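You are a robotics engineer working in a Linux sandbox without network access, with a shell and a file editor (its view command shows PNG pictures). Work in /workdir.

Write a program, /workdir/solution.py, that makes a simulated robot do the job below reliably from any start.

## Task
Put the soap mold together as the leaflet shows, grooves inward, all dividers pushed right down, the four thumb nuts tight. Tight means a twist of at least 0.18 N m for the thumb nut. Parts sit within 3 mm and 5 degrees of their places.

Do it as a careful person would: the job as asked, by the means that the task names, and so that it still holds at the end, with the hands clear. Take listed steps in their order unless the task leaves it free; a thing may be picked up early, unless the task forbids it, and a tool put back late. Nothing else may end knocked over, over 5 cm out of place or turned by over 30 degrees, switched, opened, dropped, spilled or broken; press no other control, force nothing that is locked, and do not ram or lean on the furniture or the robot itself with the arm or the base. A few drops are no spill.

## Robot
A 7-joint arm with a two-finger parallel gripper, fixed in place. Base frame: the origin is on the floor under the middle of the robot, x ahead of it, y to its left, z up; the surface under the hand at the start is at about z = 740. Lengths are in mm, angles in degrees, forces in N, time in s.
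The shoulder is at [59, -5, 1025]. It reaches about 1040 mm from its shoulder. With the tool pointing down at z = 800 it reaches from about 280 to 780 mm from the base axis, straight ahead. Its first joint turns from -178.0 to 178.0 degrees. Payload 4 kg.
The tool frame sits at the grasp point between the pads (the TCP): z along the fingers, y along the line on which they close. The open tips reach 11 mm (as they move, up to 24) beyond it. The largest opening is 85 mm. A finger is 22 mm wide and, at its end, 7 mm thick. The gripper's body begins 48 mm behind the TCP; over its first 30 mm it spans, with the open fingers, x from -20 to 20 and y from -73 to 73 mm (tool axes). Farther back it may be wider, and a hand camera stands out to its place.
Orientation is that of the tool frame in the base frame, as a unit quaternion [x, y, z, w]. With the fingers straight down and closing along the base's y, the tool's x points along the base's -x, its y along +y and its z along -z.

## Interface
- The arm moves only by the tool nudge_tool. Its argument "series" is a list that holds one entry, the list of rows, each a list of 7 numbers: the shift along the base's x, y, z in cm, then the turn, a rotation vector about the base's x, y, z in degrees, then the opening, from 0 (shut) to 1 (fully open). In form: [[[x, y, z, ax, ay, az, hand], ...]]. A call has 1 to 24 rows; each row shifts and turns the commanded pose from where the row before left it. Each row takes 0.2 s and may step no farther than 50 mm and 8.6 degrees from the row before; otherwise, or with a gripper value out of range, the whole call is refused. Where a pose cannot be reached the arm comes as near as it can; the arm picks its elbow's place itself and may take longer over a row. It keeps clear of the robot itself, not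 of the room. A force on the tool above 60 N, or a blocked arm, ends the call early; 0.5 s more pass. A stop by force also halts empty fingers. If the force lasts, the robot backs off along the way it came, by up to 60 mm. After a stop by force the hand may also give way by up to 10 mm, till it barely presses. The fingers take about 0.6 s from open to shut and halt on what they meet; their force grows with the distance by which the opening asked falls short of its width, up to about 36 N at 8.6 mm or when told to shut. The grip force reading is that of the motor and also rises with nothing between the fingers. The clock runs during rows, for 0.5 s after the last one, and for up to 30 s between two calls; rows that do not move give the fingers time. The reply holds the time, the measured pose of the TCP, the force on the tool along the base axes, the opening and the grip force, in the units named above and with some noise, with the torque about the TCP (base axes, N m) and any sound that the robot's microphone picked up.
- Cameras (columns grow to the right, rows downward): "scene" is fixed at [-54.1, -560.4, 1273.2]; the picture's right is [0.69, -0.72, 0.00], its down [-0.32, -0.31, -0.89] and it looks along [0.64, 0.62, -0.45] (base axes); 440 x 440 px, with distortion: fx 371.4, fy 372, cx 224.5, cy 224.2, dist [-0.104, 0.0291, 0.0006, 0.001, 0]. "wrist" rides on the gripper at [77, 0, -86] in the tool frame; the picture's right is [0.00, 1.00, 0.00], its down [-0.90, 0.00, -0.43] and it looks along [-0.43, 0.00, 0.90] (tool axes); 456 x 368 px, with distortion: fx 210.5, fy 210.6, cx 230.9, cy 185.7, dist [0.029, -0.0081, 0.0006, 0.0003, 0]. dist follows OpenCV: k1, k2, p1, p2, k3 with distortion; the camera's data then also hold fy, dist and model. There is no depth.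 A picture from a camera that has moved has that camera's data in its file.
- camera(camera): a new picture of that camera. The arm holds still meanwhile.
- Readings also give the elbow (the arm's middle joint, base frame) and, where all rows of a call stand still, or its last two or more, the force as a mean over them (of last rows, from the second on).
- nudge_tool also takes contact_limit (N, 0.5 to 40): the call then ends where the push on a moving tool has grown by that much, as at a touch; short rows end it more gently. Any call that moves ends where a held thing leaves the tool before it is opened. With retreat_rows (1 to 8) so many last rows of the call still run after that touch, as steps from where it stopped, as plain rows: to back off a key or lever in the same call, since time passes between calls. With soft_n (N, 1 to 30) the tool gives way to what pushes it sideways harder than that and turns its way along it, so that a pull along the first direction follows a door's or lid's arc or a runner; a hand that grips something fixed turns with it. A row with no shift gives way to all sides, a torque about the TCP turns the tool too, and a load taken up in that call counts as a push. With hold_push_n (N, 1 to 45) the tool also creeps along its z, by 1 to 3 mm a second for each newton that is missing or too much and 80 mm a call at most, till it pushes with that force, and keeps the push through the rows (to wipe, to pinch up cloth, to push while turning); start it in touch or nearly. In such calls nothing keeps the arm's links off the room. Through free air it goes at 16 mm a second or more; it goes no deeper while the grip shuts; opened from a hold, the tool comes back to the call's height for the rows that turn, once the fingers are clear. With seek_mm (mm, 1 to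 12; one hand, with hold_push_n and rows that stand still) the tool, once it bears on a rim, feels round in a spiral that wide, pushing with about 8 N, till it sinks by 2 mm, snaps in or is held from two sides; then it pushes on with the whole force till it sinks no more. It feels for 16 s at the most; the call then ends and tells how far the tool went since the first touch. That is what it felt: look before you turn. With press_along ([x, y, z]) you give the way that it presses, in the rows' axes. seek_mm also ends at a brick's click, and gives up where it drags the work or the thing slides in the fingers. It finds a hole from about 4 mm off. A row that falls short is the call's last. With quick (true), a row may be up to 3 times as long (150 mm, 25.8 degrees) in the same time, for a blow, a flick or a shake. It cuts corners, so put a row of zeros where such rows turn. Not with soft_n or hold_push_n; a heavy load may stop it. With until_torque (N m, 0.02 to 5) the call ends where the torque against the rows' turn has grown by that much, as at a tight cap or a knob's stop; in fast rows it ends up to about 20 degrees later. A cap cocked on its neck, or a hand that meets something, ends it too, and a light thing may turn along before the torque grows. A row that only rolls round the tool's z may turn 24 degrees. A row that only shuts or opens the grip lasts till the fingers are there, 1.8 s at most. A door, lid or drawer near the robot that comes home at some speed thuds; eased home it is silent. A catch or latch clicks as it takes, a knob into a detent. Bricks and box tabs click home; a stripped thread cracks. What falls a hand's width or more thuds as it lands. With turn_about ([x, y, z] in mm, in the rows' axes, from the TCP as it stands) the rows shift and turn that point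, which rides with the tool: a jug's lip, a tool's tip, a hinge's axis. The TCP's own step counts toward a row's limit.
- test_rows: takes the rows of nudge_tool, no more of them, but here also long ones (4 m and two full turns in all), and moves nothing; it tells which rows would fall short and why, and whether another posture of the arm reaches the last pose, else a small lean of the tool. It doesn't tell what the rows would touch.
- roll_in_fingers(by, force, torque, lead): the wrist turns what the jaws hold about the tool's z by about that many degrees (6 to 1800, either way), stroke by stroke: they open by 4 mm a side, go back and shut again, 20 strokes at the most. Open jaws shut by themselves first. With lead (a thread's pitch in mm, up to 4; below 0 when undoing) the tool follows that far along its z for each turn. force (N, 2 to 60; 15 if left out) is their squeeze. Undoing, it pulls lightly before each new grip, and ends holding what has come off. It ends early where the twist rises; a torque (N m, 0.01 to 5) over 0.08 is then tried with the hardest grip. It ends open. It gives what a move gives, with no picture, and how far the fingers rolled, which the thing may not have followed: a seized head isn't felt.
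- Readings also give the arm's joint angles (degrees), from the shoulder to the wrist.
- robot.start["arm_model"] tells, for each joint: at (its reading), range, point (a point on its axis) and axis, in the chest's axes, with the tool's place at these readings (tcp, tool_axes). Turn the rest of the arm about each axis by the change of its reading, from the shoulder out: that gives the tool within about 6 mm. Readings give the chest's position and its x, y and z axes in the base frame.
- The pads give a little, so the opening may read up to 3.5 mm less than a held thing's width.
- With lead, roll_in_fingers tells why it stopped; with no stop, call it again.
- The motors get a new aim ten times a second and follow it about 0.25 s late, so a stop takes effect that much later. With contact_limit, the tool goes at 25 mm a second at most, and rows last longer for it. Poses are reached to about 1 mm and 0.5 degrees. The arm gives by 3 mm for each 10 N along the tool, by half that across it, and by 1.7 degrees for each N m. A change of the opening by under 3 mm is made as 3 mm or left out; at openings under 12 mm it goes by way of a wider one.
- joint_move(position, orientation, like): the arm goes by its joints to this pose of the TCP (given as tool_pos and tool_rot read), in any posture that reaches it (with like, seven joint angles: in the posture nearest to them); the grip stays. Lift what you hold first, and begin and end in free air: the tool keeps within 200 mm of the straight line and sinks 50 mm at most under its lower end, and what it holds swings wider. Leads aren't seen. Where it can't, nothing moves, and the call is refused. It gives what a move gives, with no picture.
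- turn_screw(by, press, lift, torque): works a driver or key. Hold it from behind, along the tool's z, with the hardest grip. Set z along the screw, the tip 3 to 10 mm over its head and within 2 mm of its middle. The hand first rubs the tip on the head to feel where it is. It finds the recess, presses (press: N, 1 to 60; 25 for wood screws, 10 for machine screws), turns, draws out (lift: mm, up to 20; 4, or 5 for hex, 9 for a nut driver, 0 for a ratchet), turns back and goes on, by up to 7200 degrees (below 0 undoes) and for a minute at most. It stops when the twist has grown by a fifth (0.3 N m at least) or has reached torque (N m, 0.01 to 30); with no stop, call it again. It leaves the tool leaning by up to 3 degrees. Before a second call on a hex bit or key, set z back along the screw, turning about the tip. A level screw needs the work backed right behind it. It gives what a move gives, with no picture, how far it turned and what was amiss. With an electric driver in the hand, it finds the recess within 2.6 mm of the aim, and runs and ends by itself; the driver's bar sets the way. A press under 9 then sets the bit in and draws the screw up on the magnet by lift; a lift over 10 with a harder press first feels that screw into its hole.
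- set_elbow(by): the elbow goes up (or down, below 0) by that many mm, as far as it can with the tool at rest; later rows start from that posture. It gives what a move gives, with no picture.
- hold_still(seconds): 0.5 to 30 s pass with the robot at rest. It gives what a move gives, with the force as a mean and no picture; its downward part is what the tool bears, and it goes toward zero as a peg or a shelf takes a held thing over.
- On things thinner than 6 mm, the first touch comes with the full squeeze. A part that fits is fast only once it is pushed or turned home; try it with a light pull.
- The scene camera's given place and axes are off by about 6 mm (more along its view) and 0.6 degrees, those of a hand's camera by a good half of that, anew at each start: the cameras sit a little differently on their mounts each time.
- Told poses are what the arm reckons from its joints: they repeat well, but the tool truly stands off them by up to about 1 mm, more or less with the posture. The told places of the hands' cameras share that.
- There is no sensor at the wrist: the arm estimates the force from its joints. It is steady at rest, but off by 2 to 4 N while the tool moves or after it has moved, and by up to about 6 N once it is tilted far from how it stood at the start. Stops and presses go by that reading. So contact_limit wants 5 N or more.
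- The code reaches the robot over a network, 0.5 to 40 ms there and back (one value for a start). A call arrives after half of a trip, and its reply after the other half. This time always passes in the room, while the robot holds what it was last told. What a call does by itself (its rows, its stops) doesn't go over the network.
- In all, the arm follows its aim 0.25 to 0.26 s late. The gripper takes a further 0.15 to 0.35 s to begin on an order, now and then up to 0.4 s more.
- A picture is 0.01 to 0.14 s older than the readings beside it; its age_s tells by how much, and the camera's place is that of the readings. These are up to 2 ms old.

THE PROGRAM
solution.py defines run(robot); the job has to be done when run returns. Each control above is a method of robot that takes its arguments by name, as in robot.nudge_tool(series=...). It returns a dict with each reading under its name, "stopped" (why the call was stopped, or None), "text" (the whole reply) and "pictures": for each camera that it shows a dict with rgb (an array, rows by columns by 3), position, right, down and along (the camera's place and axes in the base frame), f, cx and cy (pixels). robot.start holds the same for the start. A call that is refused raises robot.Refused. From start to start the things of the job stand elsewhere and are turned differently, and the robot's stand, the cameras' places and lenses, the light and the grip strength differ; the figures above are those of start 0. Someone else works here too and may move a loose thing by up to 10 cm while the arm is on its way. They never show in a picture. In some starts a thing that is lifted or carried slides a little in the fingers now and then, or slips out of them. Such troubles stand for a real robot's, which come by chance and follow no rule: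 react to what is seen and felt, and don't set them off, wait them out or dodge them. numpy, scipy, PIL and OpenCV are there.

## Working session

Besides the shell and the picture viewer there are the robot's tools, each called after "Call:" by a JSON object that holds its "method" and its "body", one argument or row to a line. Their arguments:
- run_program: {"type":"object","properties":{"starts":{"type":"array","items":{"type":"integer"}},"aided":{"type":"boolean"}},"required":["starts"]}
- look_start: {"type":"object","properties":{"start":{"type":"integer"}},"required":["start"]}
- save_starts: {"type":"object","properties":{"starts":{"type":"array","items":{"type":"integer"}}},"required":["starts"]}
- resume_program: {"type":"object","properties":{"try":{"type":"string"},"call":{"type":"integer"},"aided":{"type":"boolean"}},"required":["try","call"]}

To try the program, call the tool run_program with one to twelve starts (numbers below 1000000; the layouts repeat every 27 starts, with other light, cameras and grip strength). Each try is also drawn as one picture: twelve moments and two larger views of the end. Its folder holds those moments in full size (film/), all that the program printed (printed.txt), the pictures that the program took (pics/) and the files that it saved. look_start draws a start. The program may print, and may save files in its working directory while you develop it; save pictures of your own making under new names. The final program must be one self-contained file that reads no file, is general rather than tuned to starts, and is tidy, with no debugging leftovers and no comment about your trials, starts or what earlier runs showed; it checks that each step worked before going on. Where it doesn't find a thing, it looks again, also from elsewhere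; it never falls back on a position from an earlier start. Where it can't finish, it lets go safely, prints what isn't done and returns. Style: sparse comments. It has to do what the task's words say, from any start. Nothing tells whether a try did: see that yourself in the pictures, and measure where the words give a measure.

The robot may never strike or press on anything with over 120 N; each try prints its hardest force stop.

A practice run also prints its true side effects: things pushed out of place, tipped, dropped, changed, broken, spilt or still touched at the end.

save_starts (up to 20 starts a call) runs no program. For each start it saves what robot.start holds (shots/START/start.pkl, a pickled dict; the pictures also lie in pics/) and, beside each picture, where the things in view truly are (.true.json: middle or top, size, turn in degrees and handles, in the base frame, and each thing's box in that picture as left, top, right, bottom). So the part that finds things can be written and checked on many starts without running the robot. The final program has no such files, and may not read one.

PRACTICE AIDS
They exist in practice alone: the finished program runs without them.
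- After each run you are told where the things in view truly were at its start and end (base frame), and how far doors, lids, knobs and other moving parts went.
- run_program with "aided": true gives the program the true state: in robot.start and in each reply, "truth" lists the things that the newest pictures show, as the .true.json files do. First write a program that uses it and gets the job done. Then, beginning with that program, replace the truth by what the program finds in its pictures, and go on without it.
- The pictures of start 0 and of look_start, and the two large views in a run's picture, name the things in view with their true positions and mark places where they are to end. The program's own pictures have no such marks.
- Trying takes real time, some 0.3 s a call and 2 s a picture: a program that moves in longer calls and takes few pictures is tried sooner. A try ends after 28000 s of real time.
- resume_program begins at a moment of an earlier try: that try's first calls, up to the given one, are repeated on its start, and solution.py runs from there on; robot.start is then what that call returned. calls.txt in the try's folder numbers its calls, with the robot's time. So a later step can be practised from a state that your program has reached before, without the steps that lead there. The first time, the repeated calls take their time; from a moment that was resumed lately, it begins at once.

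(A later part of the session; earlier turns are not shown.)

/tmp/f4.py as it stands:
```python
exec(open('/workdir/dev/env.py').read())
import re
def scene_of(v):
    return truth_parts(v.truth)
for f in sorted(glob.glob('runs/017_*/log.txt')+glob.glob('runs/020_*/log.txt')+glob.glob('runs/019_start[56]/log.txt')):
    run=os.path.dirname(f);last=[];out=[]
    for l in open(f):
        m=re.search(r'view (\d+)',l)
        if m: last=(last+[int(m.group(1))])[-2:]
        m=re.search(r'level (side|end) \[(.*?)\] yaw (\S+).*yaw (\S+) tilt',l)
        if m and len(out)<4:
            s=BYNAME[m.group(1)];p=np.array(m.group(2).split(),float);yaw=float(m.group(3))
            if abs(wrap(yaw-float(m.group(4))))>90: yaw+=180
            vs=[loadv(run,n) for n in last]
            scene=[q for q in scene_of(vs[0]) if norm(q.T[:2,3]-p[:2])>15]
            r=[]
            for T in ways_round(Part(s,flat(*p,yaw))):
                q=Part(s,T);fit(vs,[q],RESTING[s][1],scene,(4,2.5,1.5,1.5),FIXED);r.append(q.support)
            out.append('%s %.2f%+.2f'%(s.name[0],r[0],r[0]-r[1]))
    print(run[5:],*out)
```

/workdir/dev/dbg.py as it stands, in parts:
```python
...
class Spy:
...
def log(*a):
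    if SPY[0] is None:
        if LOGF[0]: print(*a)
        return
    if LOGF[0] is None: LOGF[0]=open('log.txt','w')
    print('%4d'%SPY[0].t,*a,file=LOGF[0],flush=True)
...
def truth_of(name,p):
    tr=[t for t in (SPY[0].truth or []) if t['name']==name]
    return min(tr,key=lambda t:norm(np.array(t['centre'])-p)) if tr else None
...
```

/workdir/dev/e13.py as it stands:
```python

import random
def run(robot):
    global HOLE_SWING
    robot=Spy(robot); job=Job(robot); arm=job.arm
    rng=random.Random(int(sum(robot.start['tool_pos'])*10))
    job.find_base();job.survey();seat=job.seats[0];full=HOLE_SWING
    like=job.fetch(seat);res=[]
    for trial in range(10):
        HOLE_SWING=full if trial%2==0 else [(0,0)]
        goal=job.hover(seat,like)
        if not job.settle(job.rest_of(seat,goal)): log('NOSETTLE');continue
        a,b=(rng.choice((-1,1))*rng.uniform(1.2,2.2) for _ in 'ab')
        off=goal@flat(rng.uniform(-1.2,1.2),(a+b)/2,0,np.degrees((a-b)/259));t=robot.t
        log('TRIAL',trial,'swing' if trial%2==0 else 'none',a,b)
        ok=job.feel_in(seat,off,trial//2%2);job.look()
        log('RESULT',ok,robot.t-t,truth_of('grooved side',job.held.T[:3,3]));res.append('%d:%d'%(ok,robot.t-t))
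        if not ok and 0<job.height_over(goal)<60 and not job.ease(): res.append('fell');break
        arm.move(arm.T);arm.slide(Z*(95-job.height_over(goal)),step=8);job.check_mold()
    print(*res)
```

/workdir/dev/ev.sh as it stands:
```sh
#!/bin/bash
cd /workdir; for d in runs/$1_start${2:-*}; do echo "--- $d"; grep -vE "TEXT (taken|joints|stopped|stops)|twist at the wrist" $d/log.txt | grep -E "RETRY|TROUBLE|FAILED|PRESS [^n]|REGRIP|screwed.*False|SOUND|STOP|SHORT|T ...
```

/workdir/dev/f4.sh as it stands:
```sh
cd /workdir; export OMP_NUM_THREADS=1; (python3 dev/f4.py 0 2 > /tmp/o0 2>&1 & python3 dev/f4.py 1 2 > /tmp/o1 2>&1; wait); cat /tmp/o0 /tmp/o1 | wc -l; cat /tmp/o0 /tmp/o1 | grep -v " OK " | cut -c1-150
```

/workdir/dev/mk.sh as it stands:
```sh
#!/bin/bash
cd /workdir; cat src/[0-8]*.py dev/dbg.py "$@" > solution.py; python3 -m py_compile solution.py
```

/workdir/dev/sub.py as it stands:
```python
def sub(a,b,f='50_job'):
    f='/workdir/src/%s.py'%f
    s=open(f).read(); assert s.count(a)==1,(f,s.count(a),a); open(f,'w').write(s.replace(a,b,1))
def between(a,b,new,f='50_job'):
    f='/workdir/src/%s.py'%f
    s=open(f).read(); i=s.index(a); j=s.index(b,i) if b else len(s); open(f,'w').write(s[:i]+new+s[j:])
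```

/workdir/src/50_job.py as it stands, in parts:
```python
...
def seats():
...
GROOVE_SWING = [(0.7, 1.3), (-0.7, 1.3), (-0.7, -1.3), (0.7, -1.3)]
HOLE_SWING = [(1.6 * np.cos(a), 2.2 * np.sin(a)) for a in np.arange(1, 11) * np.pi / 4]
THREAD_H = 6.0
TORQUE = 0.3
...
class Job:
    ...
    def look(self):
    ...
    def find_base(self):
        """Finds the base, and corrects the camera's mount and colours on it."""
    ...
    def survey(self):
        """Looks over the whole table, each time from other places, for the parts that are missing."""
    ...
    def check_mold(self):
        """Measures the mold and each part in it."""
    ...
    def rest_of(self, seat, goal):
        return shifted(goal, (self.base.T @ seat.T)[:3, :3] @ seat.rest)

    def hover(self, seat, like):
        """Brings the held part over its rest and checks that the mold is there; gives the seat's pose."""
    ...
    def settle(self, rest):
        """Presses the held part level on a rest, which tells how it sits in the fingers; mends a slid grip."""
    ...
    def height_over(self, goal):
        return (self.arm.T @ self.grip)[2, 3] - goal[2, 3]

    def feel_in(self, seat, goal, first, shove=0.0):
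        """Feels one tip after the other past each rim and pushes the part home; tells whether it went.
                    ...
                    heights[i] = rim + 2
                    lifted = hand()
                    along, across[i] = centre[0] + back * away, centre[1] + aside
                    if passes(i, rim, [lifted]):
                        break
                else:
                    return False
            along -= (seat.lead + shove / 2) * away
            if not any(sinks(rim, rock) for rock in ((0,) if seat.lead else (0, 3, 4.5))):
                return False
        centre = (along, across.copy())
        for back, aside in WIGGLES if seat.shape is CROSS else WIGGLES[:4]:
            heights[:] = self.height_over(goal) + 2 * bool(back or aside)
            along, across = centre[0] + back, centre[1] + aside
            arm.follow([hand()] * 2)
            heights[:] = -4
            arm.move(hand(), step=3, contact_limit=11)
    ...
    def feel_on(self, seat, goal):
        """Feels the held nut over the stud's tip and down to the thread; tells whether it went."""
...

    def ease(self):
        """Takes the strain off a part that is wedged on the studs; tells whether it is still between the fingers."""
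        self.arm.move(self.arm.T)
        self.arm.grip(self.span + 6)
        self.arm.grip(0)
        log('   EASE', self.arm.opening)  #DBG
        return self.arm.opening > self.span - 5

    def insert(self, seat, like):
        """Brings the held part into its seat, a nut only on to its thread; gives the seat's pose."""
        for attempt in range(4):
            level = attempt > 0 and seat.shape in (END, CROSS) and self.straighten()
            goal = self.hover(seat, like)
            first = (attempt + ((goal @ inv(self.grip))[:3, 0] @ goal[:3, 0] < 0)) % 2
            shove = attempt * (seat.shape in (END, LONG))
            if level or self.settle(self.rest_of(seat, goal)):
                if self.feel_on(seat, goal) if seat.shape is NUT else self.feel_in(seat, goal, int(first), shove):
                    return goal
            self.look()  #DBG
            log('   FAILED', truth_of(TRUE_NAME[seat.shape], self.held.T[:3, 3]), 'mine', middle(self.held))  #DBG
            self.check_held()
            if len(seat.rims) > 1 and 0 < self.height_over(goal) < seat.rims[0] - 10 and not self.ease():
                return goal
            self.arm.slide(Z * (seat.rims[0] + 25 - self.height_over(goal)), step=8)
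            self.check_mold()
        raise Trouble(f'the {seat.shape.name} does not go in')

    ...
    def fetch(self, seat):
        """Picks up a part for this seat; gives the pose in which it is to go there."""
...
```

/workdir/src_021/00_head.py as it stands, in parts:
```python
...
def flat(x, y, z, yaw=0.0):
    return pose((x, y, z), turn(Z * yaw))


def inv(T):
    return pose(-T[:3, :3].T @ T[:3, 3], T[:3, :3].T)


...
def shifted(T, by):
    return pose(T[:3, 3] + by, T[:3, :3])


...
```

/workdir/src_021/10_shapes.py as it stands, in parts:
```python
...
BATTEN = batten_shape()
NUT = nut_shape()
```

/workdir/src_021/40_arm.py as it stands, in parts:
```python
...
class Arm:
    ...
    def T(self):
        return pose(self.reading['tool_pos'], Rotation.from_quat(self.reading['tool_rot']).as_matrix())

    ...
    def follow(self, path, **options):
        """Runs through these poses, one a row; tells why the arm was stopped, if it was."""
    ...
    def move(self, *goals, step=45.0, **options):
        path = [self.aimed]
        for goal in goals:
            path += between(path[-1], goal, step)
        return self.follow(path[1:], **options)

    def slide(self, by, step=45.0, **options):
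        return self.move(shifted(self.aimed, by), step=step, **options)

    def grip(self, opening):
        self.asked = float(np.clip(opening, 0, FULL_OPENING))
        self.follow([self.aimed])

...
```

Call:
{"method": "run_program", "body": {
  "starts": [4,6,10,18,9,19],
  "aided": true
}}

```text
start 4: the program crashed; ended at 175 s after 96 calls; force stops 0; side effects: mould side1 is still touched; picture: runs/022_start4/film.png
truly, at the start (base frame, mm): mold base middle [551.0, 180.0, 793.0], turned 95.0 degrees; grooved side middle [515.0, 396.0, 771.0], turned -180.0 degrees; mold end middle [515.0, 506.0, 771.0], turned -180.0 degrees; long divider middle [515.0, -4.0, 771.0], turned 0.0 degrees; clamp batten middle [505.0, 666.0, 745.0], turned 89.0 degrees; grooved side middle [515.0, 451.0, 771.0], turned 0.0 degrees; mold end middle [515.0, 551.0, 771.0], turned 0.0 degrees; long divider middle [515.0, -42.0, 771.0], turned 0.0 degrees; clamp batten middle [549.0, -284.0, 745.0], turned 87.0 degrees; cross divider middle [515.0, -80.0, 771.0], turned 0.0 degrees; cross divider middle [515.0, -118.0, 771.0], turned 0.0 degrees; cross divider middle [515.0, -156.0, 771.0], turned 0.0 degrees; thumb nut middle [401.0, 331.0, 756.0], turned 29.0 degrees; thumb nut middle [390.0, 231.0, 756.0], turned -90.0 degrees; thumb nut middle [338.0, 161.0, 752.0], turned 173.0 degrees; thumb nut middle [374.0, 111.0, 756.0], turned 88.0 degrees
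truly, at the end (base frame, mm): mold base middle [489.0, 86.0, 849.0], turned 11.0 degrees; grooved side middle [480.0, 129.0, 938.0], turned -172.0 degrees; long divider middle [514.0, -6.0, 771.0], turned 0.0 degrees; clamp batten middle [505.0, 666.0, 745.0], turned 89.0 degrees; grooved side middle [515.0, 451.0, 771.0], turned 0.0 degrees; mold end middle [515.0, 551.0, 771.0], turned 0.0 degrees; long divider middle [515.0, -42.0, 771.0], turned 0.0 degrees; clamp batten middle [549.0, -284.0, 745.0], turned 87.0 degrees; cross divider middle [515.0, -80.0, 771.0], turned 0.0 degrees; cross divider middle [515.0, -118.0, 771.0], turned 0.0 degrees; cross divider middle [515.0, -156.0, 771.0], turned 0.0 degrees; thumb nut middle [401.0, 331.0, 756.0], turned 28.0 degrees; thumb nut middle [390.0, 231.0, 756.0], turned -90.0 degrees; thumb nut middle [337.0, 161.0, 752.0], turned 173.0 degrees; mold board middle [515.0, 196.0, 751.0], turned -90.0 degrees; soap mold leaflet middle [836.0, 103.0, 873.0], turned -100.0 degrees
Traceback (most recent call last):
  File "solution.py", line 2030, in run
    arm.move(arm.T);arm.slide(Z*(95-job.height_over(goal)),step=8);job.check_mold()
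                                                                   ~~~~~~~~~~~~~~^^
  File "solution.py", line 1202, in check_mold
    views = self.mold_views(spread, eye_z)
  File "solution.py", line 1197, in mold_views
    return [self.look_at(p, eye_z) for p in sorted(points, key=lambda p: norm(p - self.arm.aimed[:3, 3]))]
            ~~~~~~~~~~~~^^^^^^^^^^
  File "solution.py", line 1063, in look_at
    self.go(vantage(point, eye_z + 70, self.arm.mount, (10, 0)))
    ~~~~~~~^^^^^^^^^^^^^^^^^^^^^^^^^^^^^^^^^^^^^^^^^^^^^^^^^^^^^
  File "solution.py", line 1057, in go
    self.check_held()
    ~~~~~~~~~~~~~~~^^
  File "solution.py", line 1365, in check_held
    raise Dropped('a part slipped out of the fingers')
<run_path>.Dropped: a part slipped out of the fingers

start 6: the program crashed; ended at 314 s after 212 calls; force stops 0; side effects: none; picture: runs/022_start6/film.png
truly, at the start (base frame, mm): mold base middle [659.0, 193.0, 793.0], turned -90.0 degrees; grooved side middle [623.0, 393.0, 771.0], turned -180.0 degrees; mold end middle [623.0, 503.0, 771.0], turned -180.0 degrees; long divider middle [624.0, -7.0, 771.0], turned 0.0 degrees; clamp batten middle [534.0, 643.0, 753.0], turned 115.0 degrees; grooved side middle [623.0, 448.0, 771.0], turned 0.0 degrees; mold end middle [623.0, 548.0, 771.0], turned 0.0 degrees; long divider middle [624.0, -45.0, 771.0], turned 0.0 degrees; clamp batten middle [664.0, -306.0, 750.0], turned 127.0 degrees; cross divider middle [624.0, -83.0, 771.0], turned 0.0 degrees; cross divider middle [624.0, -121.0, 771.0], turned 0.0 degrees; cross divider middle [624.0, -159.0, 771.0], turned 0.0 degrees; thumb nut middle [466.0, 259.0, 756.0], turned 75.0 degrees; thumb nut middle [481.0, 202.0,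 756.0], turned -17.0 degrees; thumb nut middle [465.0, 139.0, 756.0], turned -105.0 degrees; thumb nut middle [525.0, 118.0, 756.0], turned 180.0 degrees
truly, at the end (base frame, mm): mold base middle [607.0, 117.0, 806.0], turned 178.0 degrees; grooved side middle [610.0, 208.0, 798.0], turned 178.0 degrees; mold end middle [623.0, 503.0, 771.0], turned -180.0 degrees; long divider middle [625.0, -9.0, 771.0], turned 0.0 degrees; clamp batten middle [534.0, 643.0, 753.0], turned 115.0 degrees; grooved side middle [624.0, 448.0, 771.0], turned 0.0 degrees; mold end middle [623.0, 548.0, 771.0], turned 0.0 degrees; long divider middle [625.0, -45.0, 771.0], turned 0.0 degrees; clamp batten middle [665.0, -306.0, 750.0], turned 127.0 degrees; cross divider middle [625.0, -83.0, 771.0], turned 0.0 degrees; cross divider middle [625.0, -121.0, 771.0], turned 0.0 degrees; cross divider middle [625.0, -159.0, 771.0], turned 0.0 degrees; thumb nut middle [466.0, 258.0, 756.0], turned 75.0 degrees; thumb nut middle [465.0, 138.0, 756.0], turned -105.0 degrees; mold board middle [624.0, 193.0, 751.0], turned -90.0 degrees; soap mold leaflet middle [948.0, 227.0, 873.0], turned -84.0 degrees
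Traceback (most recent call last):
  File "solution.py", line 2030, in run
    arm.move(arm.T);arm.slide(Z*(95-job.height_over(goal)),step=8);job.check_mold()
                                                                   ~~~~~~~~~~~~~~^^
  File "solution.py", line 1202, in check_mold
    views = self.mold_views(spread, eye_z)
  File "solution.py", line 1197, in mold_views
    return [self.look_at(p, eye_z) for p in sorted(points, key=lambda p: norm(p - self.arm.aimed[:3, 3]))]
            ~~~~~~~~~~~~^^^^^^^^^^
  File "solution.py", line 1063, in look_at
    self.go(vantage(point, eye_z + 70, self.arm.mount, (10, 0)))
    ~~~~~~~^^^^^^^^^^^^^^^^^^^^^^^^^^^^^^^^^^^^^^^^^^^^^^^^^^^^^
  File "solution.py", line 1045, in go
    stop = arm.move(*([] if near else [raised(A, z) for A in (here, T) if A[2, 3] < z - 1]), T)
  File "solution.py", line 803, in move
    return self.follow(path[1:], **options)
           ~~~~~~~~~~~^^^^^^^^^^^^^^^^^^^^^
  File "solution.py", line 795, in follow
    raise Dropped('a part slipped out of the fingers')
<run_path>.Dropped: a part slipped out of the fingers

start 10: the program ran to its end; ended at 585 s after 406 calls; force stops 0; side effects: mould side1 is still touched; picture: runs/022_start10/film.png
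truly, at the start (base frame, mm): mold base middle [704.0, 110.0, 793.0], turned -92.0 degrees; grooved side middle [675.0, 311.0, 771.0], turned 178.0 degrees; mold end middle [679.0, 421.0, 771.0], turned 178.0 degrees; long divider middle [663.0, -89.0, 771.0], turned -2.0 degrees; clamp batten middle [677.0, 572.0, 752.0], turned -51.0 degrees; grooved side middle [677.0, 366.0, 771.0], turned -2.0 degrees; mold end middle [680.0, 466.0, 771.0], turned -2.0 degrees; long divider middle [662.0, -127.0, 771.0], turned -2.0 degrees; clamp batten middle [666.0, -379.0, 751.0], turned -135.0 degrees; cross divider middle [661.0, -165.0, 771.0], turned -2.0 degrees; cross divider middle [660.0, -203.0, 771.0], turned -2.0 degrees; cross divider middle [659.0, -241.0, 771.0], turned -2.0 degrees; thumb nut middle [487.0, 224.0, 753.0], turned 92.0 degrees; thumb nut middle [530.0, 136.0, 756.0], turned -54.0 degrees; thumb nut middle [518.0, 61.0, 756.0], turned -98.0 degrees; thumb nut middle [541.0, 10.0, 756.0], turned -92.0 degrees
truly, at the end (base frame, mm): mold base middle [706.0, 113.0, 793.0], turned -92.0 degrees; grooved side middle [618.0, 50.0, 953.0], turned -177.0 degrees; mold end middle [679.0, 421.0, 771.0], turned 178.0 degrees; long divider middle [664.0, -89.0, 771.0], turned -2.0 degrees; clamp batten middle [677.0, 573.0, 752.0], turned -51.0 degrees; grooved side middle [678.0, 366.0, 771.0], turned -2.0 degrees; mold end middle [681.0, 466.0, 771.0], turned -2.0 degrees; long divider middle [663.0, -127.0, 771.0], turned -2.0 degrees; clamp batten middle [666.0, -380.0, 751.0], turned -135.0 degrees; cross divider middle [662.0, -165.0, 771.0], turned -2.0 degrees; cross divider middle [661.0, -203.0, 771.0], turned -2.0 degrees; cross divider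 middle [659.0, -241.0, 771.0], turned -2.0 degrees; thumb nut middle [487.0, 224.0, 753.0], turned 92.0 degrees; thumb nut middle [531.0, 136.0, 756.0], turned -54.0 degrees; thumb nut middle [518.0, 62.0, 756.0], turned -98.0 degrees; thumb nut middle [542.0, 10.0, 756.0], turned -92.0 degrees
1:37 1:21 1:43 1:35 1:28 1:21 1:37 1:38 1:28 0:33

start 18: the program ran to its end; ended at 461 s after 289 calls; force stops 0; side effects: none; picture: runs/022_start18/film.png
truly, at the start (base frame, mm): mold base middle [618.0, 122.0, 793.0], turned 89.0 degrees; grooved side middle [565.0, 346.0, 771.0], turned 180.0 degrees; mold end middle [565.0, 456.0, 771.0], turned 180.0 degrees; long divider middle [565.0, -54.0, 771.0], turned 0.0 degrees; grooved side middle [565.0, 401.0, 771.0], turned 0.0 degrees; mold end middle [565.0, 501.0, 771.0], turned 0.0 degrees; long divider middle [565.0, -92.0, 771.0], turned 0.0 degrees; clamp batten middle [568.0, -327.0, 751.0], turned -53.0 degrees; cross divider middle [565.0, -130.0, 771.0], turned 0.0 degrees; cross divider middle [565.0, -168.0, 771.0], turned 0.0 degrees; cross divider middle [565.0, -206.0, 771.0], turned 0.0 degrees; thumb nut middle [385.0, 203.0, 750.0], turned -152.0 degrees; thumb nut middle [409.0, 154.0, 756.0], turned -177.0 degrees; thumb nut middle [424.0, 87.0, 756.0], turned -143.0 degrees; thumb nut middle [432.0, 30.0, 756.0], turned 110.0 degrees; mold board middle [565.0, 146.0, 751.0], turned -90.0 degrees
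truly, at the end (base frame, mm): mold base middle [619.0, 119.0, 793.0], turned 89.0 degrees; grooved side middle [527.0, 120.0, 789.0], turned -91.0 degrees; mold end middle [565.0, 456.0, 771.0], turned 180.0 degrees; long divider middle [565.0, -54.0, 771.0], turned 0.0 degrees; grooved side middle [565.0, 401.0, 771.0], turned 0.0 degrees; mold end middle [565.0, 501.0, 771.0], turned 0.0 degrees; long divider middle [565.0, -92.0, 771.0], turned 0.0 degrees; clamp batten middle [568.0, -328.0, 751.0], turned -53.0 degrees; cross divider middle [565.0, -130.0, 771.0], turned 0.0 degrees; cross divider middle [565.0, -168.0, 771.0], turned 0.0 degrees; cross divider middle [565.0, -206.0, 771.0], turned 0.0 degrees; thumb nut middle [385.0, 203.0, 749.0], turned -153.0 degrees; thumb nut middle [409.0, 154.0, 756.0], turned -177.0 degrees; thumb nut middle [424.0, 87.0, 756.0], turned -143.0 degrees; thumb nut middle [432.0, 30.0, 756.0], turned 110.0 degrees; mold board middle [565.0, 146.0, 751.0], turned -90.0 degrees
truly, parts that move: stock room door lever turns from 0 (shut) to 40 (open) degrees: -0 at the start, -0 to -0 on the way, -0 at the end
1:29 1:22 1:29 1:45 1:34 1:30 0:74 fell

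start 9: the program crashed; ended at 71 s after 39 calls; force stops 0; side effects: none; picture: runs/022_start9/film.png
truly, at the start (base frame, mm): mold base middle [550.0, 96.0, 793.0], turned -90.0 degrees; grooved side middle [515.0, 296.0, 771.0], turned 180.0 degrees; mold end middle [515.0, 406.0, 771.0], turned 180.0 degrees; long divider middle [515.0, -104.0, 771.0], turned 0.0 degrees; clamp batten middle [566.0, 513.0, 754.0], turned 77.0 degrees; grooved side middle [515.0, 351.0, 771.0], turned 0.0 degrees; mold end middle [515.0, 451.0, 771.0], turned 0.0 degrees; long divider middle [515.0, -142.0, 771.0], turned 0.0 degrees; clamp batten middle [517.0, -390.0, 750.0], turned -124.0 degrees; cross divider middle [515.0, -180.0, 771.0], turned 0.0 degrees; cross divider middle [515.0, -218.0, 771.0], turned 0.0 degrees; cross divider middle [515.0, -256.0, 771.0], turned 0.0 degrees; thumb nut middle [347.0, 203.0, 756.0], turned 66.0 degrees; thumb nut middle [335.0, 110.0, 750.0], turned 125.0 degrees; thumb nut middle [333.0, 55.0, 750.0], turned 56.0 degrees; thumb nut middle [407.0, 9.0, 756.0], turned -135.0 degrees
truly, at the end (base frame, mm): mold base middle [550.0, 96.0, 793.0], turned -90.0 degrees; grooved side middle [519.0, 296.0, 771.0], turned 179.0 degrees; mold end middle [515.0, 406.0, 771.0], turned 180.0 degrees; long divider middle [515.0, -104.0, 771.0], turned 0.0 degrees; clamp batten middle [566.0, 513.0, 754.0], turned 77.0 degrees; grooved side middle [515.0, 351.0, 771.0], turned 0.0 degrees; mold end middle [515.0, 451.0, 771.0], turned 0.0 degrees; long divider middle [515.0, -142.0, 771.0], turned 0.0 degrees; clamp batten middle [517.0, -390.0, 750.0], turned -124.0 degrees; cross divider middle [515.0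, -180.0, 771.0], turned 0.0 degrees; cross divider middle [515.0, -218.0, 771.0], turned 0.0 degrees; cross divider middle [515.0, -256.0, 771.0], turned 0.0 degrees; thumb nut middle [347.0, 203.0, 756.0], turned 66.0 degrees; thumb nut middle [335.0, 110.0, 750.0], turned 125.0 degrees; thumb nut middle [333.0, 55.0, 750.0], turned 56.0 degrees; thumb nut middle [407.0, 9.0, 756.0], turned -135.0 degrees
Traceback (most recent call last):
  File "solution.py", line 2022, in run
    goal=job.hover(seat,like)
  File "solution.py", line 1562, in hover
    self.go(raised(T, 0), max(TRAVEL_Z, T[2, 3]))
    ~~~~~~~^^^^^^^^^^^^^^^^^^^^^^^^^^^^^^^^^^^^^^
  File "solution.py", line 1045, in go
    stop = arm.move(*([] if near else [raised(A, z) for A in (here, T) if A[2, 3] < z - 1]), T)
  File "solution.py", line 803, in move
    return self.follow(path[1:], **options)
           ~~~~~~~~~~~^^^^^^^^^^^^^^^^^^^^^
  File "solution.py", line 795, in follow
    raise Dropped('a part slipped out of the fingers')
<run_path>.Dropped: a part slipped out of the fingers

start 19: the program ran to its end; ended at 707 s after 453 calls; force stops 0; side effects: mould side1 is still touched; picture: runs/022_start19/film.png
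truly, at the start (base frame, mm): mold base middle [600.0, 96.0, 793.0], turned -90.0 degrees; grooved side middle [565.0, 296.0, 771.0], turned 180.0 degrees; mold end middle [565.0, 406.0, 771.0], turned 180.0 degrees; long divider middle [565.0, -104.0, 771.0], turned 0.0 degrees; clamp batten middle [592.0, 530.0, 754.0], turned -87.0 degrees; grooved side middle [565.0, 351.0, 771.0], turned 0.0 degrees; mold end middle [565.0, 451.0, 771.0], turned 0.0 degrees; long divider middle [565.0, -142.0, 771.0], turned 0.0 degrees; clamp batten middle [555.0, -402.0, 750.0], turned 131.0 degrees; cross divider middle [565.0, -180.0, 771.0], turned 0.0 degrees; cross divider middle [565.0, -218.0, 771.0], turned 0.0 degrees; cross divider middle [565.0, -256.0, 771.0], turned 0.0 degrees; thumb nut middle [385.0, 277.0, 749.0], turned -158.0 degrees; thumb nut middle [386.0, 126.0, 752.0], turned -42.0 degrees; thumb nut middle [466.0, 109.0, 756.0], turned 165.0 degrees; thumb nut middle [419.0, -18.0, 756.0], turned 81.0 degrees
truly, at the end (base frame, mm): mold base middle [597.0, 99.0, 793.0], turned -91.0 degrees; grooved side middle [514.0, 40.0, 953.0], turned -178.0 degrees; mold end middle [566.0, 406.0, 771.0], turned 180.0 degrees; long divider middle [565.0, -104.0, 771.0], turned 0.0 degrees; clamp batten middle [593.0, 530.0, 754.0], turned -87.0 degrees; grooved side middle [566.0, 351.0, 771.0], turned 0.0 degrees; mold end middle [566.0, 451.0, 771.0], turned 0.0 degrees; long divider middle [565.0, -142.0, 771.0], turned 0.0 degrees; clamp batten middle [555.0, -403.0, 750.0], turned 132.0 degrees; cross divider middle [565.0, -180.0, 771.0], turned 0.0 degrees; cross divider middle [565.0, -218.0, 771.0], turned 0.0 degrees; cross divider middle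 [565.0, -256.0, 771.0], turned 0.0 degrees; thumb nut middle [384.0, 277.0, 749.0], turned -157.0 degrees; thumb nut middle [385.0, 127.0, 750.0], turned -36.0 degrees; thumb nut middle [467.0, 109.0, 756.0], turned 165.0 degrees; thumb nut middle [419.0, -18.0, 756.0], turned 81.0 degrees
1:55 1:44 1:29 0:31 1:102 1:28 1:41 1:39 1:30 1:33
```

```bash
cd /workdir
for r in 4 6; do echo == $r; grep -E "TRIAL|RESULT|step|sink|press|EASE|STOP|settle|REGRIP|SOUND" runs/022_start$r/log.txt | sed -E "s/\{'name': '[a-z ]*', //; s/'size': \[[^]]*\], //; s/ +/ /g" | cut -c1-130 | tail -14; done
```

```text
== 4
 82 settle [-0.23 0.33 0.56 -0.16 -0.02 0.1 ] slid 0.4 F [-3.1 -1. 9.6]
 83 TRIAL 0 swing 1.216086552680385 1.2350559906792076
 105 step 58.0 rock 0 lag [4.82 5.26] F [-3.8 -1.9 8.8]
 110 step 58.0 rock 3 lag [1.74 0.42] F [-4.9 -0.3 0.1]
 151 step 39.0 rock 0 lag [6.58 6.77] F [-4.6 -5.7 10.9]
 156 step 39.0 rock 3 lag [7.43 6.12] F [-4.3 -3.7 11.5]
 162 step 39.0 rock 4.5 lag [6.54 6.32] F [-0.8 -3. 13. ]
 162 RESULT False 78.5 'centre': [462.0, 171.0, 832.0], 'yaw': -85.0, 'tilt': 4, 'foot_top_z': [800.0, 864.0]}
 165 EASE 20.0
== 6
 211 step 58.0 rock 0 lag [-1.52 -0.06] F [ 1.3 1.3 -2. ]
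 222 step 39.0 rock 0 lag [-1.26 -0.53] F [ 2.1 0.7 -2.1]
 226 sink (0, 0) level -0.2 lag [3.8 3.8] F [-1.7 0. 5.5]
 228 press level -0.6 lag [9.24 9.97] F [-5.7 -2.8 15.2]
 228 RESULT True 29.19999999999999 'centre': [566.0, 194.0, 789.0], 'yaw': -90.0, 'tilt': 0, 'foot_top_z': [767.0, 812.0]}
 245 settle [ 0.23 -0.22 0.49 -0.1 -0.16 0.13] slid -2.0 F [-1.4 -2.6 7.6]
 247 TRIAL 3 none 1.7656404921892919 1.9587977229450684
 255 step 58.0 rock 0 lag [ 0.36 -0.37] F [-0.8 0.4 -0.5]
 289 step 39.0 rock 0 lag [4.85 6.04] F [-2.7 1.5 9.4]
 294 step 39.0 rock 3 lag [5.12 5.57] F [-2.5 0.3 7.9]
 300 step 39.0 rock 4.5 lag [4.71 5.17] F [-4.4 -1.8 8.8]
 300 RESULT False 53.19999999999999 'centre': [569.0, 191.0, 832.0], 'yaw': -90.0, 'tilt': 4, 'foot_top_z': [800.0, 864.0]}
 303 EASE 20.0
 314 STOP stopped in row 4: the held thing left the tool; the commanded pose is now the measured one
```

```bash
cd /workdir && for r in 10 18 19; do echo == $r; grep -E "TRIAL|RESULT|rock [1-9]|EASE|STOP|SOUND" runs/022_start$r/log.txt | sed -E "s/\{'name': '[a-z ]*', //; s/'size': \[[^]]*\], //; s/ +/ /g; s/([0-9]\.[0-9][0-9])[0-9]+/\1/g; s/'centre': \[[^]]*\], 'yaw': [-0-9.]*,//" | cut -c1-90 | awk '/TRIAL/{printf "\n"} {printf "%s |",$0}'; echo; done
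```

```text
== 10

 82 TRIAL 0 swing 2.14 1.85 | 120 RESULT True 37.59  'tilt': 0, 'foot_top_z': [767.0, 812.0]} |
 138 TRIAL 1 none -1.72 -1.33 | 160 RESULT True 21.59  'tilt': 0, 'foot_top_z': [767.0, 812.0]} |
 178 TRIAL 2 swing -1.23 1.62 | 210 step 39.0 rock 3 lag [6.26 6.17] F [-3.7 -0.1 10.9] | 216 step 39.0 rock 4.5 lag [1. 0.52] F [-0.5 3.8 0.3] | 222 RESULT True 43.89  'tilt': 0, 'foot_top_z': [767.0, 812.0]} |
 240 TRIAL 3 none -1.80 2.03 | 275 RESULT True 35.5  'tilt': 0, 'foot_top_z': [767.0, 812.0]} |
 293 TRIAL 4 swing -1.83 -1.69 | 322 RESULT True 28.80  'tilt': 0, 'foot_top_z': [767.0, 812.0]} |
 341 TRIAL 5 none -2.19 -1.65 | 362 RESULT True 21.60  'tilt': 0, 'foot_top_z': [767.0, 812.0]} |
 381 TRIAL 6 swing 2.00 2.03 | 418 RESULT True 37.59  'tilt': 0, 'foot_top_z': [767.0, 812.0]} |
 436 TRIAL 7 none 1.87 -1.90 | 452 step 58.0 rock 3 lag [-0.32 0.19] F [ 0. 0.8 -1. ] | 469 step 39.0 rock 3 lag [-0.48 -0.04] F [0.3 0.3 0.4] | 475 RESULT True 38.80  'tilt': 0, 'foot_top_z': [767.0, 812.0]} |
 493 TRIAL 8 swing -1.95 -1.65 | 522 RESULT True 28.59  'tilt': 0, 'foot_top_z': [767.0, 812.0]} |
 540 TRIAL 9 none 1.32 -1.76 | 574 RESULT False 33.70  'tilt': 4, 'foot_top_z': [800.0, 864.0]} | 576 EASE 20.5 |
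== 18

 81 TRIAL 0 swing -1.25 -2.00 | 110 RESULT True 29.20  'tilt': 0, 'foot_top_z': [767.0, 812.0]} |
 128 TRIAL 1 none 1.22 -1.26 | 151 RESULT True 22.29  'tilt': 0, 'foot_top_z': [767.0, 812.0]} |
 169 TRIAL 2 swing -1.27 -1.44 | 198 RESULT True 29.70  'tilt': 0, 'foot_top_z': [767.0, 812.0]} |
 218 TRIAL 3 none 1.76 2.17 | 263 RESULT True 45.69  'tilt': 0, 'foot_top_z': [767.0, 812.0]} |
 282 TRIAL 4 swing 1.27 -1.61 | 316 RESULT True 34.29  'tilt': 0, 'foot_top_z': [767.0, 812.0]} |
 335 TRIAL 5 none 1.80 -1.76 | 365 RESULT True 30.09  'tilt': 0, 'foot_top_z': [767.0, 812.0]} |
 383 TRIAL 6 swing 2.17 1.43 | 458 RESULT False 74.60  'tilt': 4, 'foot_top_z': [811.0, 875.0]} | 461 EASE 0.0 |
== 19

 86 TRIAL 0 swing -2.05 1.96 | 142 RESULT True 55.80  'tilt': 0, 'foot_top_z': [767.0, 812.0]} |
 160 TRIAL 1 none -1.63 2.15 | 177 step 58.0 rock 3 lag [0.25 1.75] F [-2.6 0.3 -1.2] | 205 RESULT True 44.89  'tilt': 0, 'foot_top_z': [767.0, 812.0]} |
 224 TRIAL 2 swing -1.51 1.86 | 253 RESULT True 29.09  'tilt': 0, 'foot_top_z': [767.0, 812.0]} |
 271 TRIAL 3 none -2.13 -2.19 | 302 RESULT False 31.29  'tilt': 4, 'foot_top_z': [800.0, 864.0]} | 306 EASE 20.0 |
 323 TRIAL 4 swing 1.75 1.90 | 425 RESULT True 102.30  'tilt': 0, 'foot_top_z': [767.0, 812.0]} |
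 444 TRIAL 5 none -1.54 1.69 | 472 RESULT True 28.59  'tilt': 0, 'foot_top_z': [767.0, 812.0]} |
 491 TRIAL 6 swing -1.27 -2.01 | 533 RESULT True 41.60  'tilt': 0, 'foot_top_z': [767.0, 812.0]} |
 559 TRIAL 7 none -1.39 2.00 | 598 RESULT True 39.30  'tilt': 0, 'foot_top_z': [767.0, 812.0]} |
 617 TRIAL 8 swing 1.35 -1.24 | 647 RESULT True 30.0  'tilt': 0, 'foot_top_z': [767.0, 812.0]} |
 665 TRIAL 9 none -1.48 1.20 | 686 step 39.0 rock 3 lag [6.57 5.52] F [-2.5 -0.7 11.5] | 692 step 39.0 rock 4.5 lag [ 0.41 -1.02] F [0.5 1.8 0.4] | 698 RESULT True 33.0  'tilt': 0, 'foot_top_z': [767.0, 812.0]} |
```

```bash
cd /workdir && cat > /tmp/p5.py <<'E'
exec(open('/workdir/dev/sub.py').read())
between('HOLE_SWING =','THREAD_H =','''HOLE_SWING = [(along, way * across) for along, way in ((0, 1), (1.1, -1), (-1.1, 1)) for across in (-3.5, 0, 3.5)]
''')
sub('''for rock in ((0,) if seat.lead else (0, 3, 4.5))):''','''for rock in ((0, 3.5) if rim > seat.rims[-1] else (0,))):''')
between('    def ease(self):','    def insert(','''    def shake_down(self, goal):
        """Nudges a part that hangs on the studs to and fro between open fingers; tells whether it slid down."""
        arm = self.arm
        arm.move(arm.T)
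        for along in (1.2, -2.4, 1.2, 0):
            arm.grip(self.span + 4)
            sweep = np.linspace(3, 6.5, 21) * np.sin(np.arange(21) * np.pi / 4)
            arm.follow([shifted(arm.aimed, goal[:3, 1] * aside) for aside in sweep])
            if self.held.shape is BATTEN:
                return True
            arm.grip(0)
            log('   SHAKE', arm.opening)  #DBG
            if arm.opening < self.span - 5:
                return True
            arm.slide(goal[:3, 0] * along)
        return False

''')
sub('''            if len(seat.rims) > 1 and 0 < self.height_over(goal) < seat.rims[0] - 10 and not self.ease():
''','''            if felt and len(seat.rims) > 1 and self.height_over(goal) < seat.rims[1] + 4 and self.shake_down(goal):
''')
sub('''            if level or self.settle(self.rest_of(seat, goal)):
                if self.feel_on(seat, goal) if seat.shape is NUT else self.feel_in(seat, goal, int(first), shove):
                    return goal
''','''            felt = level or self.settle(self.rest_of(seat, goal))
            if felt and (self.feel_on(seat, goal) if seat.shape is NUT else self.feel_in(seat, goal, int(first), shove)):
                return goal
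''')
E
python3 /tmp/p5.py; sed -i 's/EASE/SHAKE/' dev/ev.sh
cat > dev/e13.py <<'E'

import random
def trials(robot,res):
    global HOLE_SWING
    job=Job(robot); arm=job.arm
    rng=random.Random(int(sum(robot.start['tool_pos'])*10))
    job.find_base();job.survey();seat=job.seats[0];full=HOLE_SWING
    like=job.fetch(seat)
    for trial in range(10):
        HOLE_SWING=full if trial%2==0 else [(0,0)]
        goal=job.hover(seat,like)
        if not job.settle(job.rest_of(seat,goal)): log('NOSETTLE');continue
        a,b=(rng.choice((-1,1))*rng.uniform(1.2,2.2) for _ in 'ab')
        off=goal@flat(rng.uniform(-1.2,1.2),(a+b)/2,0,np.degrees((a-b)/259));t=robot.t
        log('TRIAL',trial,'swing' if trial%2==0 else 'none',a,b)
        ok=job.feel_in(seat,off,trial//2%2);job.look()
        log('RESULT',ok,robot.t-t,job.height_over(goal),truth_of('grooved side',job.held.T[:3,3]));res.append('%d:%d'%(ok,robot.t-t))
        if not ok and job.height_over(goal)<55:
            if not job.shake_down(off): res.append('stuck');break
            res.append('shaken');arm.grip(36);job.look();log('AFTER',truth_of('grooved side',job.held.T[:3,3]))
            job.grip=job.full_grip;arm.move(goal@inv(job.grip),step=10,contact_limit=10);arm.grip(0)
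        arm.move(arm.T);arm.slide(Z*(95-job.height_over(goal)),step=8);job.check_mold()
def run(robot):
    res=[]
    try: trials(Spy(robot),res)
    except Trouble as e: res.append(str(e))
    print(*res)
E
dev/mk.sh dev/e13.py
```

```text
(no output)
```

Call:
{"method": "run_program", "body": {
  "starts": [4,6,10,18,19],
  "aided": true
}}

```text
start 4: the program ran to its end; ended at 577 s after 406 calls; force stops 0; side effects: mould side1 is still touched; picture: runs/023_start4/film.png
truly, at the start (base frame, mm): mold base middle [551.0, 180.0, 793.0], turned 95.0 degrees; grooved side middle [515.0, 396.0, 771.0], turned -180.0 degrees; mold end middle [515.0, 506.0, 771.0], turned -180.0 degrees; long divider middle [515.0, -4.0, 771.0], turned 0.0 degrees; clamp batten middle [505.0, 666.0, 745.0], turned 89.0 degrees; grooved side middle [515.0, 451.0, 771.0], turned 0.0 degrees; mold end middle [515.0, 551.0, 771.0], turned 0.0 degrees; long divider middle [515.0, -42.0, 771.0], turned 0.0 degrees; clamp batten middle [549.0, -284.0, 745.0], turned 87.0 degrees; cross divider middle [515.0, -80.0, 771.0], turned 0.0 degrees; cross divider middle [515.0, -118.0, 771.0], turned 0.0 degrees; cross divider middle [515.0, -156.0, 771.0], turned 0.0 degrees; thumb nut middle [401.0, 331.0, 756.0], turned 29.0 degrees; thumb nut middle [390.0, 231.0, 756.0], turned -90.0 degrees; thumb nut middle [338.0, 161.0, 752.0], turned 173.0 degrees; thumb nut middle [374.0, 111.0, 756.0], turned 88.0 degrees
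truly, at the end (base frame, mm): mold base middle [550.0, 180.0, 793.0], turned 95.0 degrees; grooved side middle [470.0, 107.0, 944.0], turned -173.0 degrees; mold end middle [515.0, 506.0, 771.0], turned -180.0 degrees; long divider middle [515.0, -4.0, 771.0], turned 0.0 degrees; clamp batten middle [505.0, 666.0, 745.0], turned 89.0 degrees; grooved side middle [515.0, 451.0, 771.0], turned 0.0 degrees; mold end middle [515.0, 551.0, 771.0], turned 0.0 degrees; long divider middle [515.0, -42.0, 771.0], turned 0.0 degrees; clamp batten middle [549.0, -284.0, 745.0], turned 87.0 degrees; cross divider middle [515.0, -80.0, 771.0], turned 0.0 degrees; cross divider middle [515.0, -118.0, 771.0], turned 0.0 degrees; cross divider middle [515.0, -156.0, 771.0], turned 0.0 degrees; thumb nut middle [401.0, 331.0, 756.0], turned 29.0 degrees; thumb nut middle [390.0, 231.0, 756.0], turned -90.0 degrees; thumb nut middle [337.0, 161.0, 752.0], turned 173.0 degrees; thumb nut middle [374.0, 111.0, 756.0], turned 88.0 degrees
1:27 1:21 1:27 1:27 1:28 1:34 0:22 shaken 0:17 shaken 1:28 0:39 shaken

start 6: the program ran to its end; ended at 576 s after 402 calls; force stops 0; side effects: mould side1 is still touched; picture: runs/023_start6/film.png
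truly, at the start (base frame, mm): mold base middle [659.0, 193.0, 793.0], turned -90.0 degrees; grooved side middle [623.0, 393.0, 771.0], turned -180.0 degrees; mold end middle [623.0, 503.0, 771.0], turned -180.0 degrees; long divider middle [624.0, -7.0, 771.0], turned 0.0 degrees; clamp batten middle [534.0, 643.0, 753.0], turned 115.0 degrees; grooved side middle [623.0, 448.0, 771.0], turned 0.0 degrees; mold end middle [623.0, 548.0, 771.0], turned 0.0 degrees; long divider middle [624.0, -45.0, 771.0], turned 0.0 degrees; clamp batten middle [664.0, -306.0, 750.0], turned 127.0 degrees; cross divider middle [624.0, -83.0, 771.0], turned 0.0 degrees; cross divider middle [624.0, -121.0, 771.0], turned 0.0 degrees; cross divider middle [624.0, -159.0, 771.0], turned 0.0 degrees; thumb nut middle [466.0, 259.0, 756.0], turned 75.0 degrees; thumb nut middle [481.0, 202.0, 756.0], turned -17.0 degrees; thumb nut middle [465.0, 139.0, 756.0], turned -105.0 degrees; thumb nut middle [525.0, 118.0, 756.0], turned 180.0 degrees
truly, at the end (base frame, mm): mold base middle [660.0, 194.0, 793.0], turned -90.0 degrees; grooved side middle [572.0, 125.0, 959.0], turned -173.0 degrees; mold end middle [624.0, 503.0, 771.0], turned -180.0 degrees; long divider middle [625.0, -7.0, 771.0], turned 0.0 degrees; clamp batten middle [534.0, 643.0, 753.0], turned 115.0 degrees; grooved side middle [624.0, 448.0, 771.0], turned 0.0 degrees; mold end middle [624.0, 548.0, 771.0], turned 0.0 degrees; long divider middle [625.0, -45.0, 771.0], turned 0.0 degrees; clamp batten middle [665.0, -306.0, 750.0], turned 127.0 degrees; cross divider middle [625.0, -83.0, 771.0], turned 0.0 degrees; cross divider middle [625.0, -121.0, 771.0], turned 0.0 degrees; cross divider middle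 [625.0, -159.0, 771.0], turned 0.0 degrees; thumb nut middle [466.0, 259.0, 756.0], turned 75.0 degrees; thumb nut middle [481.0, 202.0, 756.0], turned -17.0 degrees; thumb nut middle [465.0, 139.0, 756.0], turned -105.0 degrees; thumb nut middle [525.0, 118.0, 756.0], turned 180.0 degrees
1:28 0:51 shaken 1:28 0:34 1:28 0:15 shaken 1:28 1:21 1:32 1:33

start 10: the program ran to its end; ended at 544 s after 385 calls; force stops 0; side effects: mould side1 is still touched; picture: runs/023_start10/film.png
truly, at the start (base frame, mm): mold base middle [704.0, 110.0, 793.0], turned -92.0 degrees; grooved side middle [675.0, 311.0, 771.0], turned 178.0 degrees; mold end middle [679.0, 421.0, 771.0], turned 178.0 degrees; long divider middle [663.0, -89.0, 771.0], turned -2.0 degrees; clamp batten middle [677.0, 572.0, 752.0], turned -51.0 degrees; grooved side middle [677.0, 366.0, 771.0], turned -2.0 degrees; mold end middle [680.0, 466.0, 771.0], turned -2.0 degrees; long divider middle [662.0, -127.0, 771.0], turned -2.0 degrees; clamp batten middle [666.0, -379.0, 751.0], turned -135.0 degrees; cross divider middle [661.0, -165.0, 771.0], turned -2.0 degrees; cross divider middle [660.0, -203.0, 771.0], turned -2.0 degrees; cross divider middle [659.0, -241.0, 771.0], turned -2.0 degrees; thumb nut middle [487.0, 224.0, 753.0], turned 92.0 degrees; thumb nut middle [530.0, 136.0, 756.0], turned -54.0 degrees; thumb nut middle [518.0, 61.0, 756.0], turned -98.0 degrees; thumb nut middle [541.0, 10.0, 756.0], turned -92.0 degrees
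truly, at the end (base frame, mm): mold base middle [701.0, 110.0, 793.0], turned -91.0 degrees; grooved side middle [612.0, 47.0, 951.0], turned -178.0 degrees; mold end middle [679.0, 421.0, 771.0], turned 178.0 degrees; long divider middle [664.0, -89.0, 771.0], turned -2.0 degrees; clamp batten middle [677.0, 573.0, 752.0], turned -51.0 degrees; grooved side middle [677.0, 366.0, 771.0], turned -2.0 degrees; mold end middle [680.0, 466.0, 771.0], turned -2.0 degrees; long divider middle [663.0, -127.0, 771.0], turned -2.0 degrees; clamp batten middle [666.0, -380.0, 751.0], turned -135.0 degrees; cross divider middle [661.0, -165.0, 771.0], turned -2.0 degrees; cross divider middle [660.0, -203.0, 771.0], turned -2.0 degrees; cross divider middle [659.0, -241.0, 771.0], turned -2.0 degrees; thumb nut middle [487.0, 224.0, 753.0], turned 92.0 degrees; thumb nut middle [530.0, 136.0, 756.0], turned -54.0 degrees; thumb nut middle [518.0, 61.0, 756.0], turned -98.0 degrees; thumb nut middle [542.0, 10.0, 756.0], turned -92.0 degrees
1:27 1:33 1:28 1:27 1:28 1:21 1:28 1:37 1:28 1:33

start 18: the program ran to its end; ended at 584 s after 400 calls; force stops 0; side effects: mould side1 is still touched; picture: runs/023_start18/film.png
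truly, at the start (base frame, mm): mold base middle [618.0, 122.0, 793.0], turned 89.0 degrees; grooved side middle [565.0, 346.0, 771.0], turned 180.0 degrees; mold end middle [565.0, 456.0, 771.0], turned 180.0 degrees; long divider middle [565.0, -54.0, 771.0], turned 0.0 degrees; grooved side middle [565.0, 401.0, 771.0], turned 0.0 degrees; mold end middle [565.0, 501.0, 771.0], turned 0.0 degrees; long divider middle [565.0, -92.0, 771.0], turned 0.0 degrees; clamp batten middle [568.0, -327.0, 751.0], turned -53.0 degrees; cross divider middle [565.0, -130.0, 771.0], turned 0.0 degrees; cross divider middle [565.0, -168.0, 771.0], turned 0.0 degrees; cross divider middle [565.0, -206.0, 771.0], turned 0.0 degrees; thumb nut middle [385.0, 203.0, 750.0], turned -152.0 degrees; thumb nut middle [409.0, 154.0, 756.0], turned -177.0 degrees; thumb nut middle [424.0, 87.0, 756.0], turned -143.0 degrees; thumb nut middle [432.0, 30.0, 756.0], turned 110.0 degrees; mold board middle [565.0, 146.0, 751.0], turned -90.0 degrees
truly, at the end (base frame, mm): mold base middle [618.0, 120.0, 793.0], turned 89.0 degrees; grooved side middle [533.0, 56.0, 947.0], turned -176.0 degrees; mold end middle [566.0, 456.0, 771.0], turned 180.0 degrees; long divider middle [565.0, -54.0, 771.0], turned 0.0 degrees; grooved side middle [566.0, 401.0, 771.0], turned 0.0 degrees; mold end middle [566.0, 501.0, 771.0], turned 0.0 degrees; long divider middle [565.0, -92.0, 771.0], turned 0.0 degrees; clamp batten middle [568.0, -328.0, 751.0], turned -53.0 degrees; cross divider middle [565.0, -130.0, 771.0], turned 0.0 degrees; cross divider middle [565.0, -168.0, 771.0], turned 0.0 degrees; cross divider middle [565.0, -206.0, 771.0], turned 0.0 degrees; thumb nut middle [385.0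, 203.0, 749.0], turned -153.0 degrees; thumb nut middle [409.0, 154.0, 756.0], turned -177.0 degrees; thumb nut middle [424.0, 87.0, 756.0], turned -143.0 degrees; thumb nut middle [432.0, 30.0, 756.0], turned 110.0 degrees; mold board middle [565.0, 146.0, 751.0], turned -90.0 degrees
truly, parts that move: stock room door lever turns from 0 (shut) to 40 (open) degrees: -0 at the start, -0 to -0 on the way, -0 at the end
1:28 1:21 1:28 0:17 1:28 0:48 shaken 1:33 1:43 1:28 1:44

start 19: the program ran to its end; ended at 551 s after 387 calls; force stops 0; side effects: mould side1 is still touched; picture: runs/023_start19/film.png
truly, at the start (base frame, mm): mold base middle [600.0, 96.0, 793.0], turned -90.0 degrees; grooved side middle [565.0, 296.0, 771.0], turned 180.0 degrees; mold end middle [565.0, 406.0, 771.0], turned 180.0 degrees; long divider middle [565.0, -104.0, 771.0], turned 0.0 degrees; clamp batten middle [592.0, 530.0, 754.0], turned -87.0 degrees; grooved side middle [565.0, 351.0, 771.0], turned 0.0 degrees; mold end middle [565.0, 451.0, 771.0], turned 0.0 degrees; long divider middle [565.0, -142.0, 771.0], turned 0.0 degrees; clamp batten middle [555.0, -402.0, 750.0], turned 131.0 degrees; cross divider middle [565.0, -180.0, 771.0], turned 0.0 degrees; cross divider middle [565.0, -218.0, 771.0], turned 0.0 degrees; cross divider middle [565.0, -256.0, 771.0], turned 0.0 degrees; thumb nut middle [385.0, 277.0, 749.0], turned -158.0 degrees; thumb nut middle [386.0, 126.0, 752.0], turned -42.0 degrees; thumb nut middle [466.0, 109.0, 756.0], turned 165.0 degrees; thumb nut middle [419.0, -18.0, 756.0], turned 81.0 degrees
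truly, at the end (base frame, mm): mold base middle [602.0, 95.0, 793.0], turned -90.0 degrees; grooved side middle [521.0, 35.0, 954.0], turned -178.0 degrees; mold end middle [566.0, 406.0, 771.0], turned 180.0 degrees; long divider middle [565.0, -104.0, 771.0], turned 0.0 degrees; clamp batten middle [593.0, 530.0, 754.0], turned -87.0 degrees; grooved side middle [566.0, 351.0, 771.0], turned 0.0 degrees; mold end middle [566.0, 451.0, 771.0], turned 0.0 degrees; long divider middle [565.0, -142.0, 771.0], turned 0.0 degrees; clamp batten middle [555.0, -403.0, 750.0], turned 131.0 degrees; cross divider middle [565.0, -180.0, 771.0], turned 0.0 degrees; cross divider middle [565.0, -218.0, 771.0], turned 0.0 degrees; cross divider middle [565.0, -256.0, 771.0], turned 0.0 degrees; thumb nut middle [385.0, 277.0, 749.0], turned -158.0 degrees; thumb nut middle [385.0, 127.0, 751.0], turned -38.0 degrees; thumb nut middle [466.0, 109.0, 756.0], turned 165.0 degrees; thumb nut middle [419.0, -18.0, 756.0], turned 81.0 degrees
1:28 0:16 shaken 1:28 0:23 shaken 1:28 1:23 1:28 1:30 1:43 1:22
```

```bash
cd /workdir
grep -hE "RESULT False|SHAKE|AFTER|SOUND" runs/023_start*/log.txt | sed -E "s/\{'name': '[a-z ]*', //; s/'size': \[[^]]*\], //; s/ +/ /g; s/([0-9]\.[0-9])[0-9]+/\1/g; s/'centre': \[[^]]*\], 'yaw': [-0-9.]*,//; s/'foot_top_z'://" | awk '/RESULT/{printf "\n"} {printf "%s |",$0}' | cut -c1-220; cp -r src src_023
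```

```text
 228 RESULT False 17.7 63.2  'tilt': 4,  [817.0, 884.0]} |
 339 RESULT False 48.0 54.2  'tilt': 4,  [816.0, 884.0]} | 347 SHAKE 0.0 | 349 AFTER  'tilt': 0,  [767.0, 812.0]} |
 140 RESULT False 16.2 45.0  'tilt': 4,  [800.0, 864.0]} | 148 SHAKE 0.0 | 150 AFTER  'tilt': 0,  [767.0, 812.0]} |
 242 RESULT False 23.5 44.8  'tilt': 4,  [800.0, 864.0]} | 250 SHAKE 0.0 | 251 AFTER  'tilt': 0,  [767.0, 812.0]} |
 390 RESULT False 22.7 44.9  'tilt': 4,  [800.0, 864.0]} | 398 SHAKE 0.0 | 399 AFTER  'tilt': 0,  [767.0, 812.0]} |
 438 RESULT False 17.5 40.7  'tilt': 4,  [800.0, 864.0]} | 445 SHAKE 0.0 | 447 AFTER  'tilt': 0,  [767.0, 812.0]} |
 556 RESULT False 39.9 44.9  'tilt': 4,  [800.0, 864.0]} | 563 SHAKE 0.0 | 565 AFTER  'tilt': 0,  [767.0, 812.0]} |
 174 RESULT False 51.5 39.4  'tilt': 4,  [800.0, 864.0]} | 182 SHAKE 0.0 | 184 AFTER  'tilt': 0,  [767.0, 812.0]} |
 286 RESULT False 34.1 55.1  'tilt': 4,  [817.0, 884.0]} |
 365 RESULT False 15.7 44.7  'tilt': 4,  [800.0, 864.0]} | 372 SHAKE 0.0 | 374 AFTER  'tilt': 0,  [767.0, 812.0]} |
```

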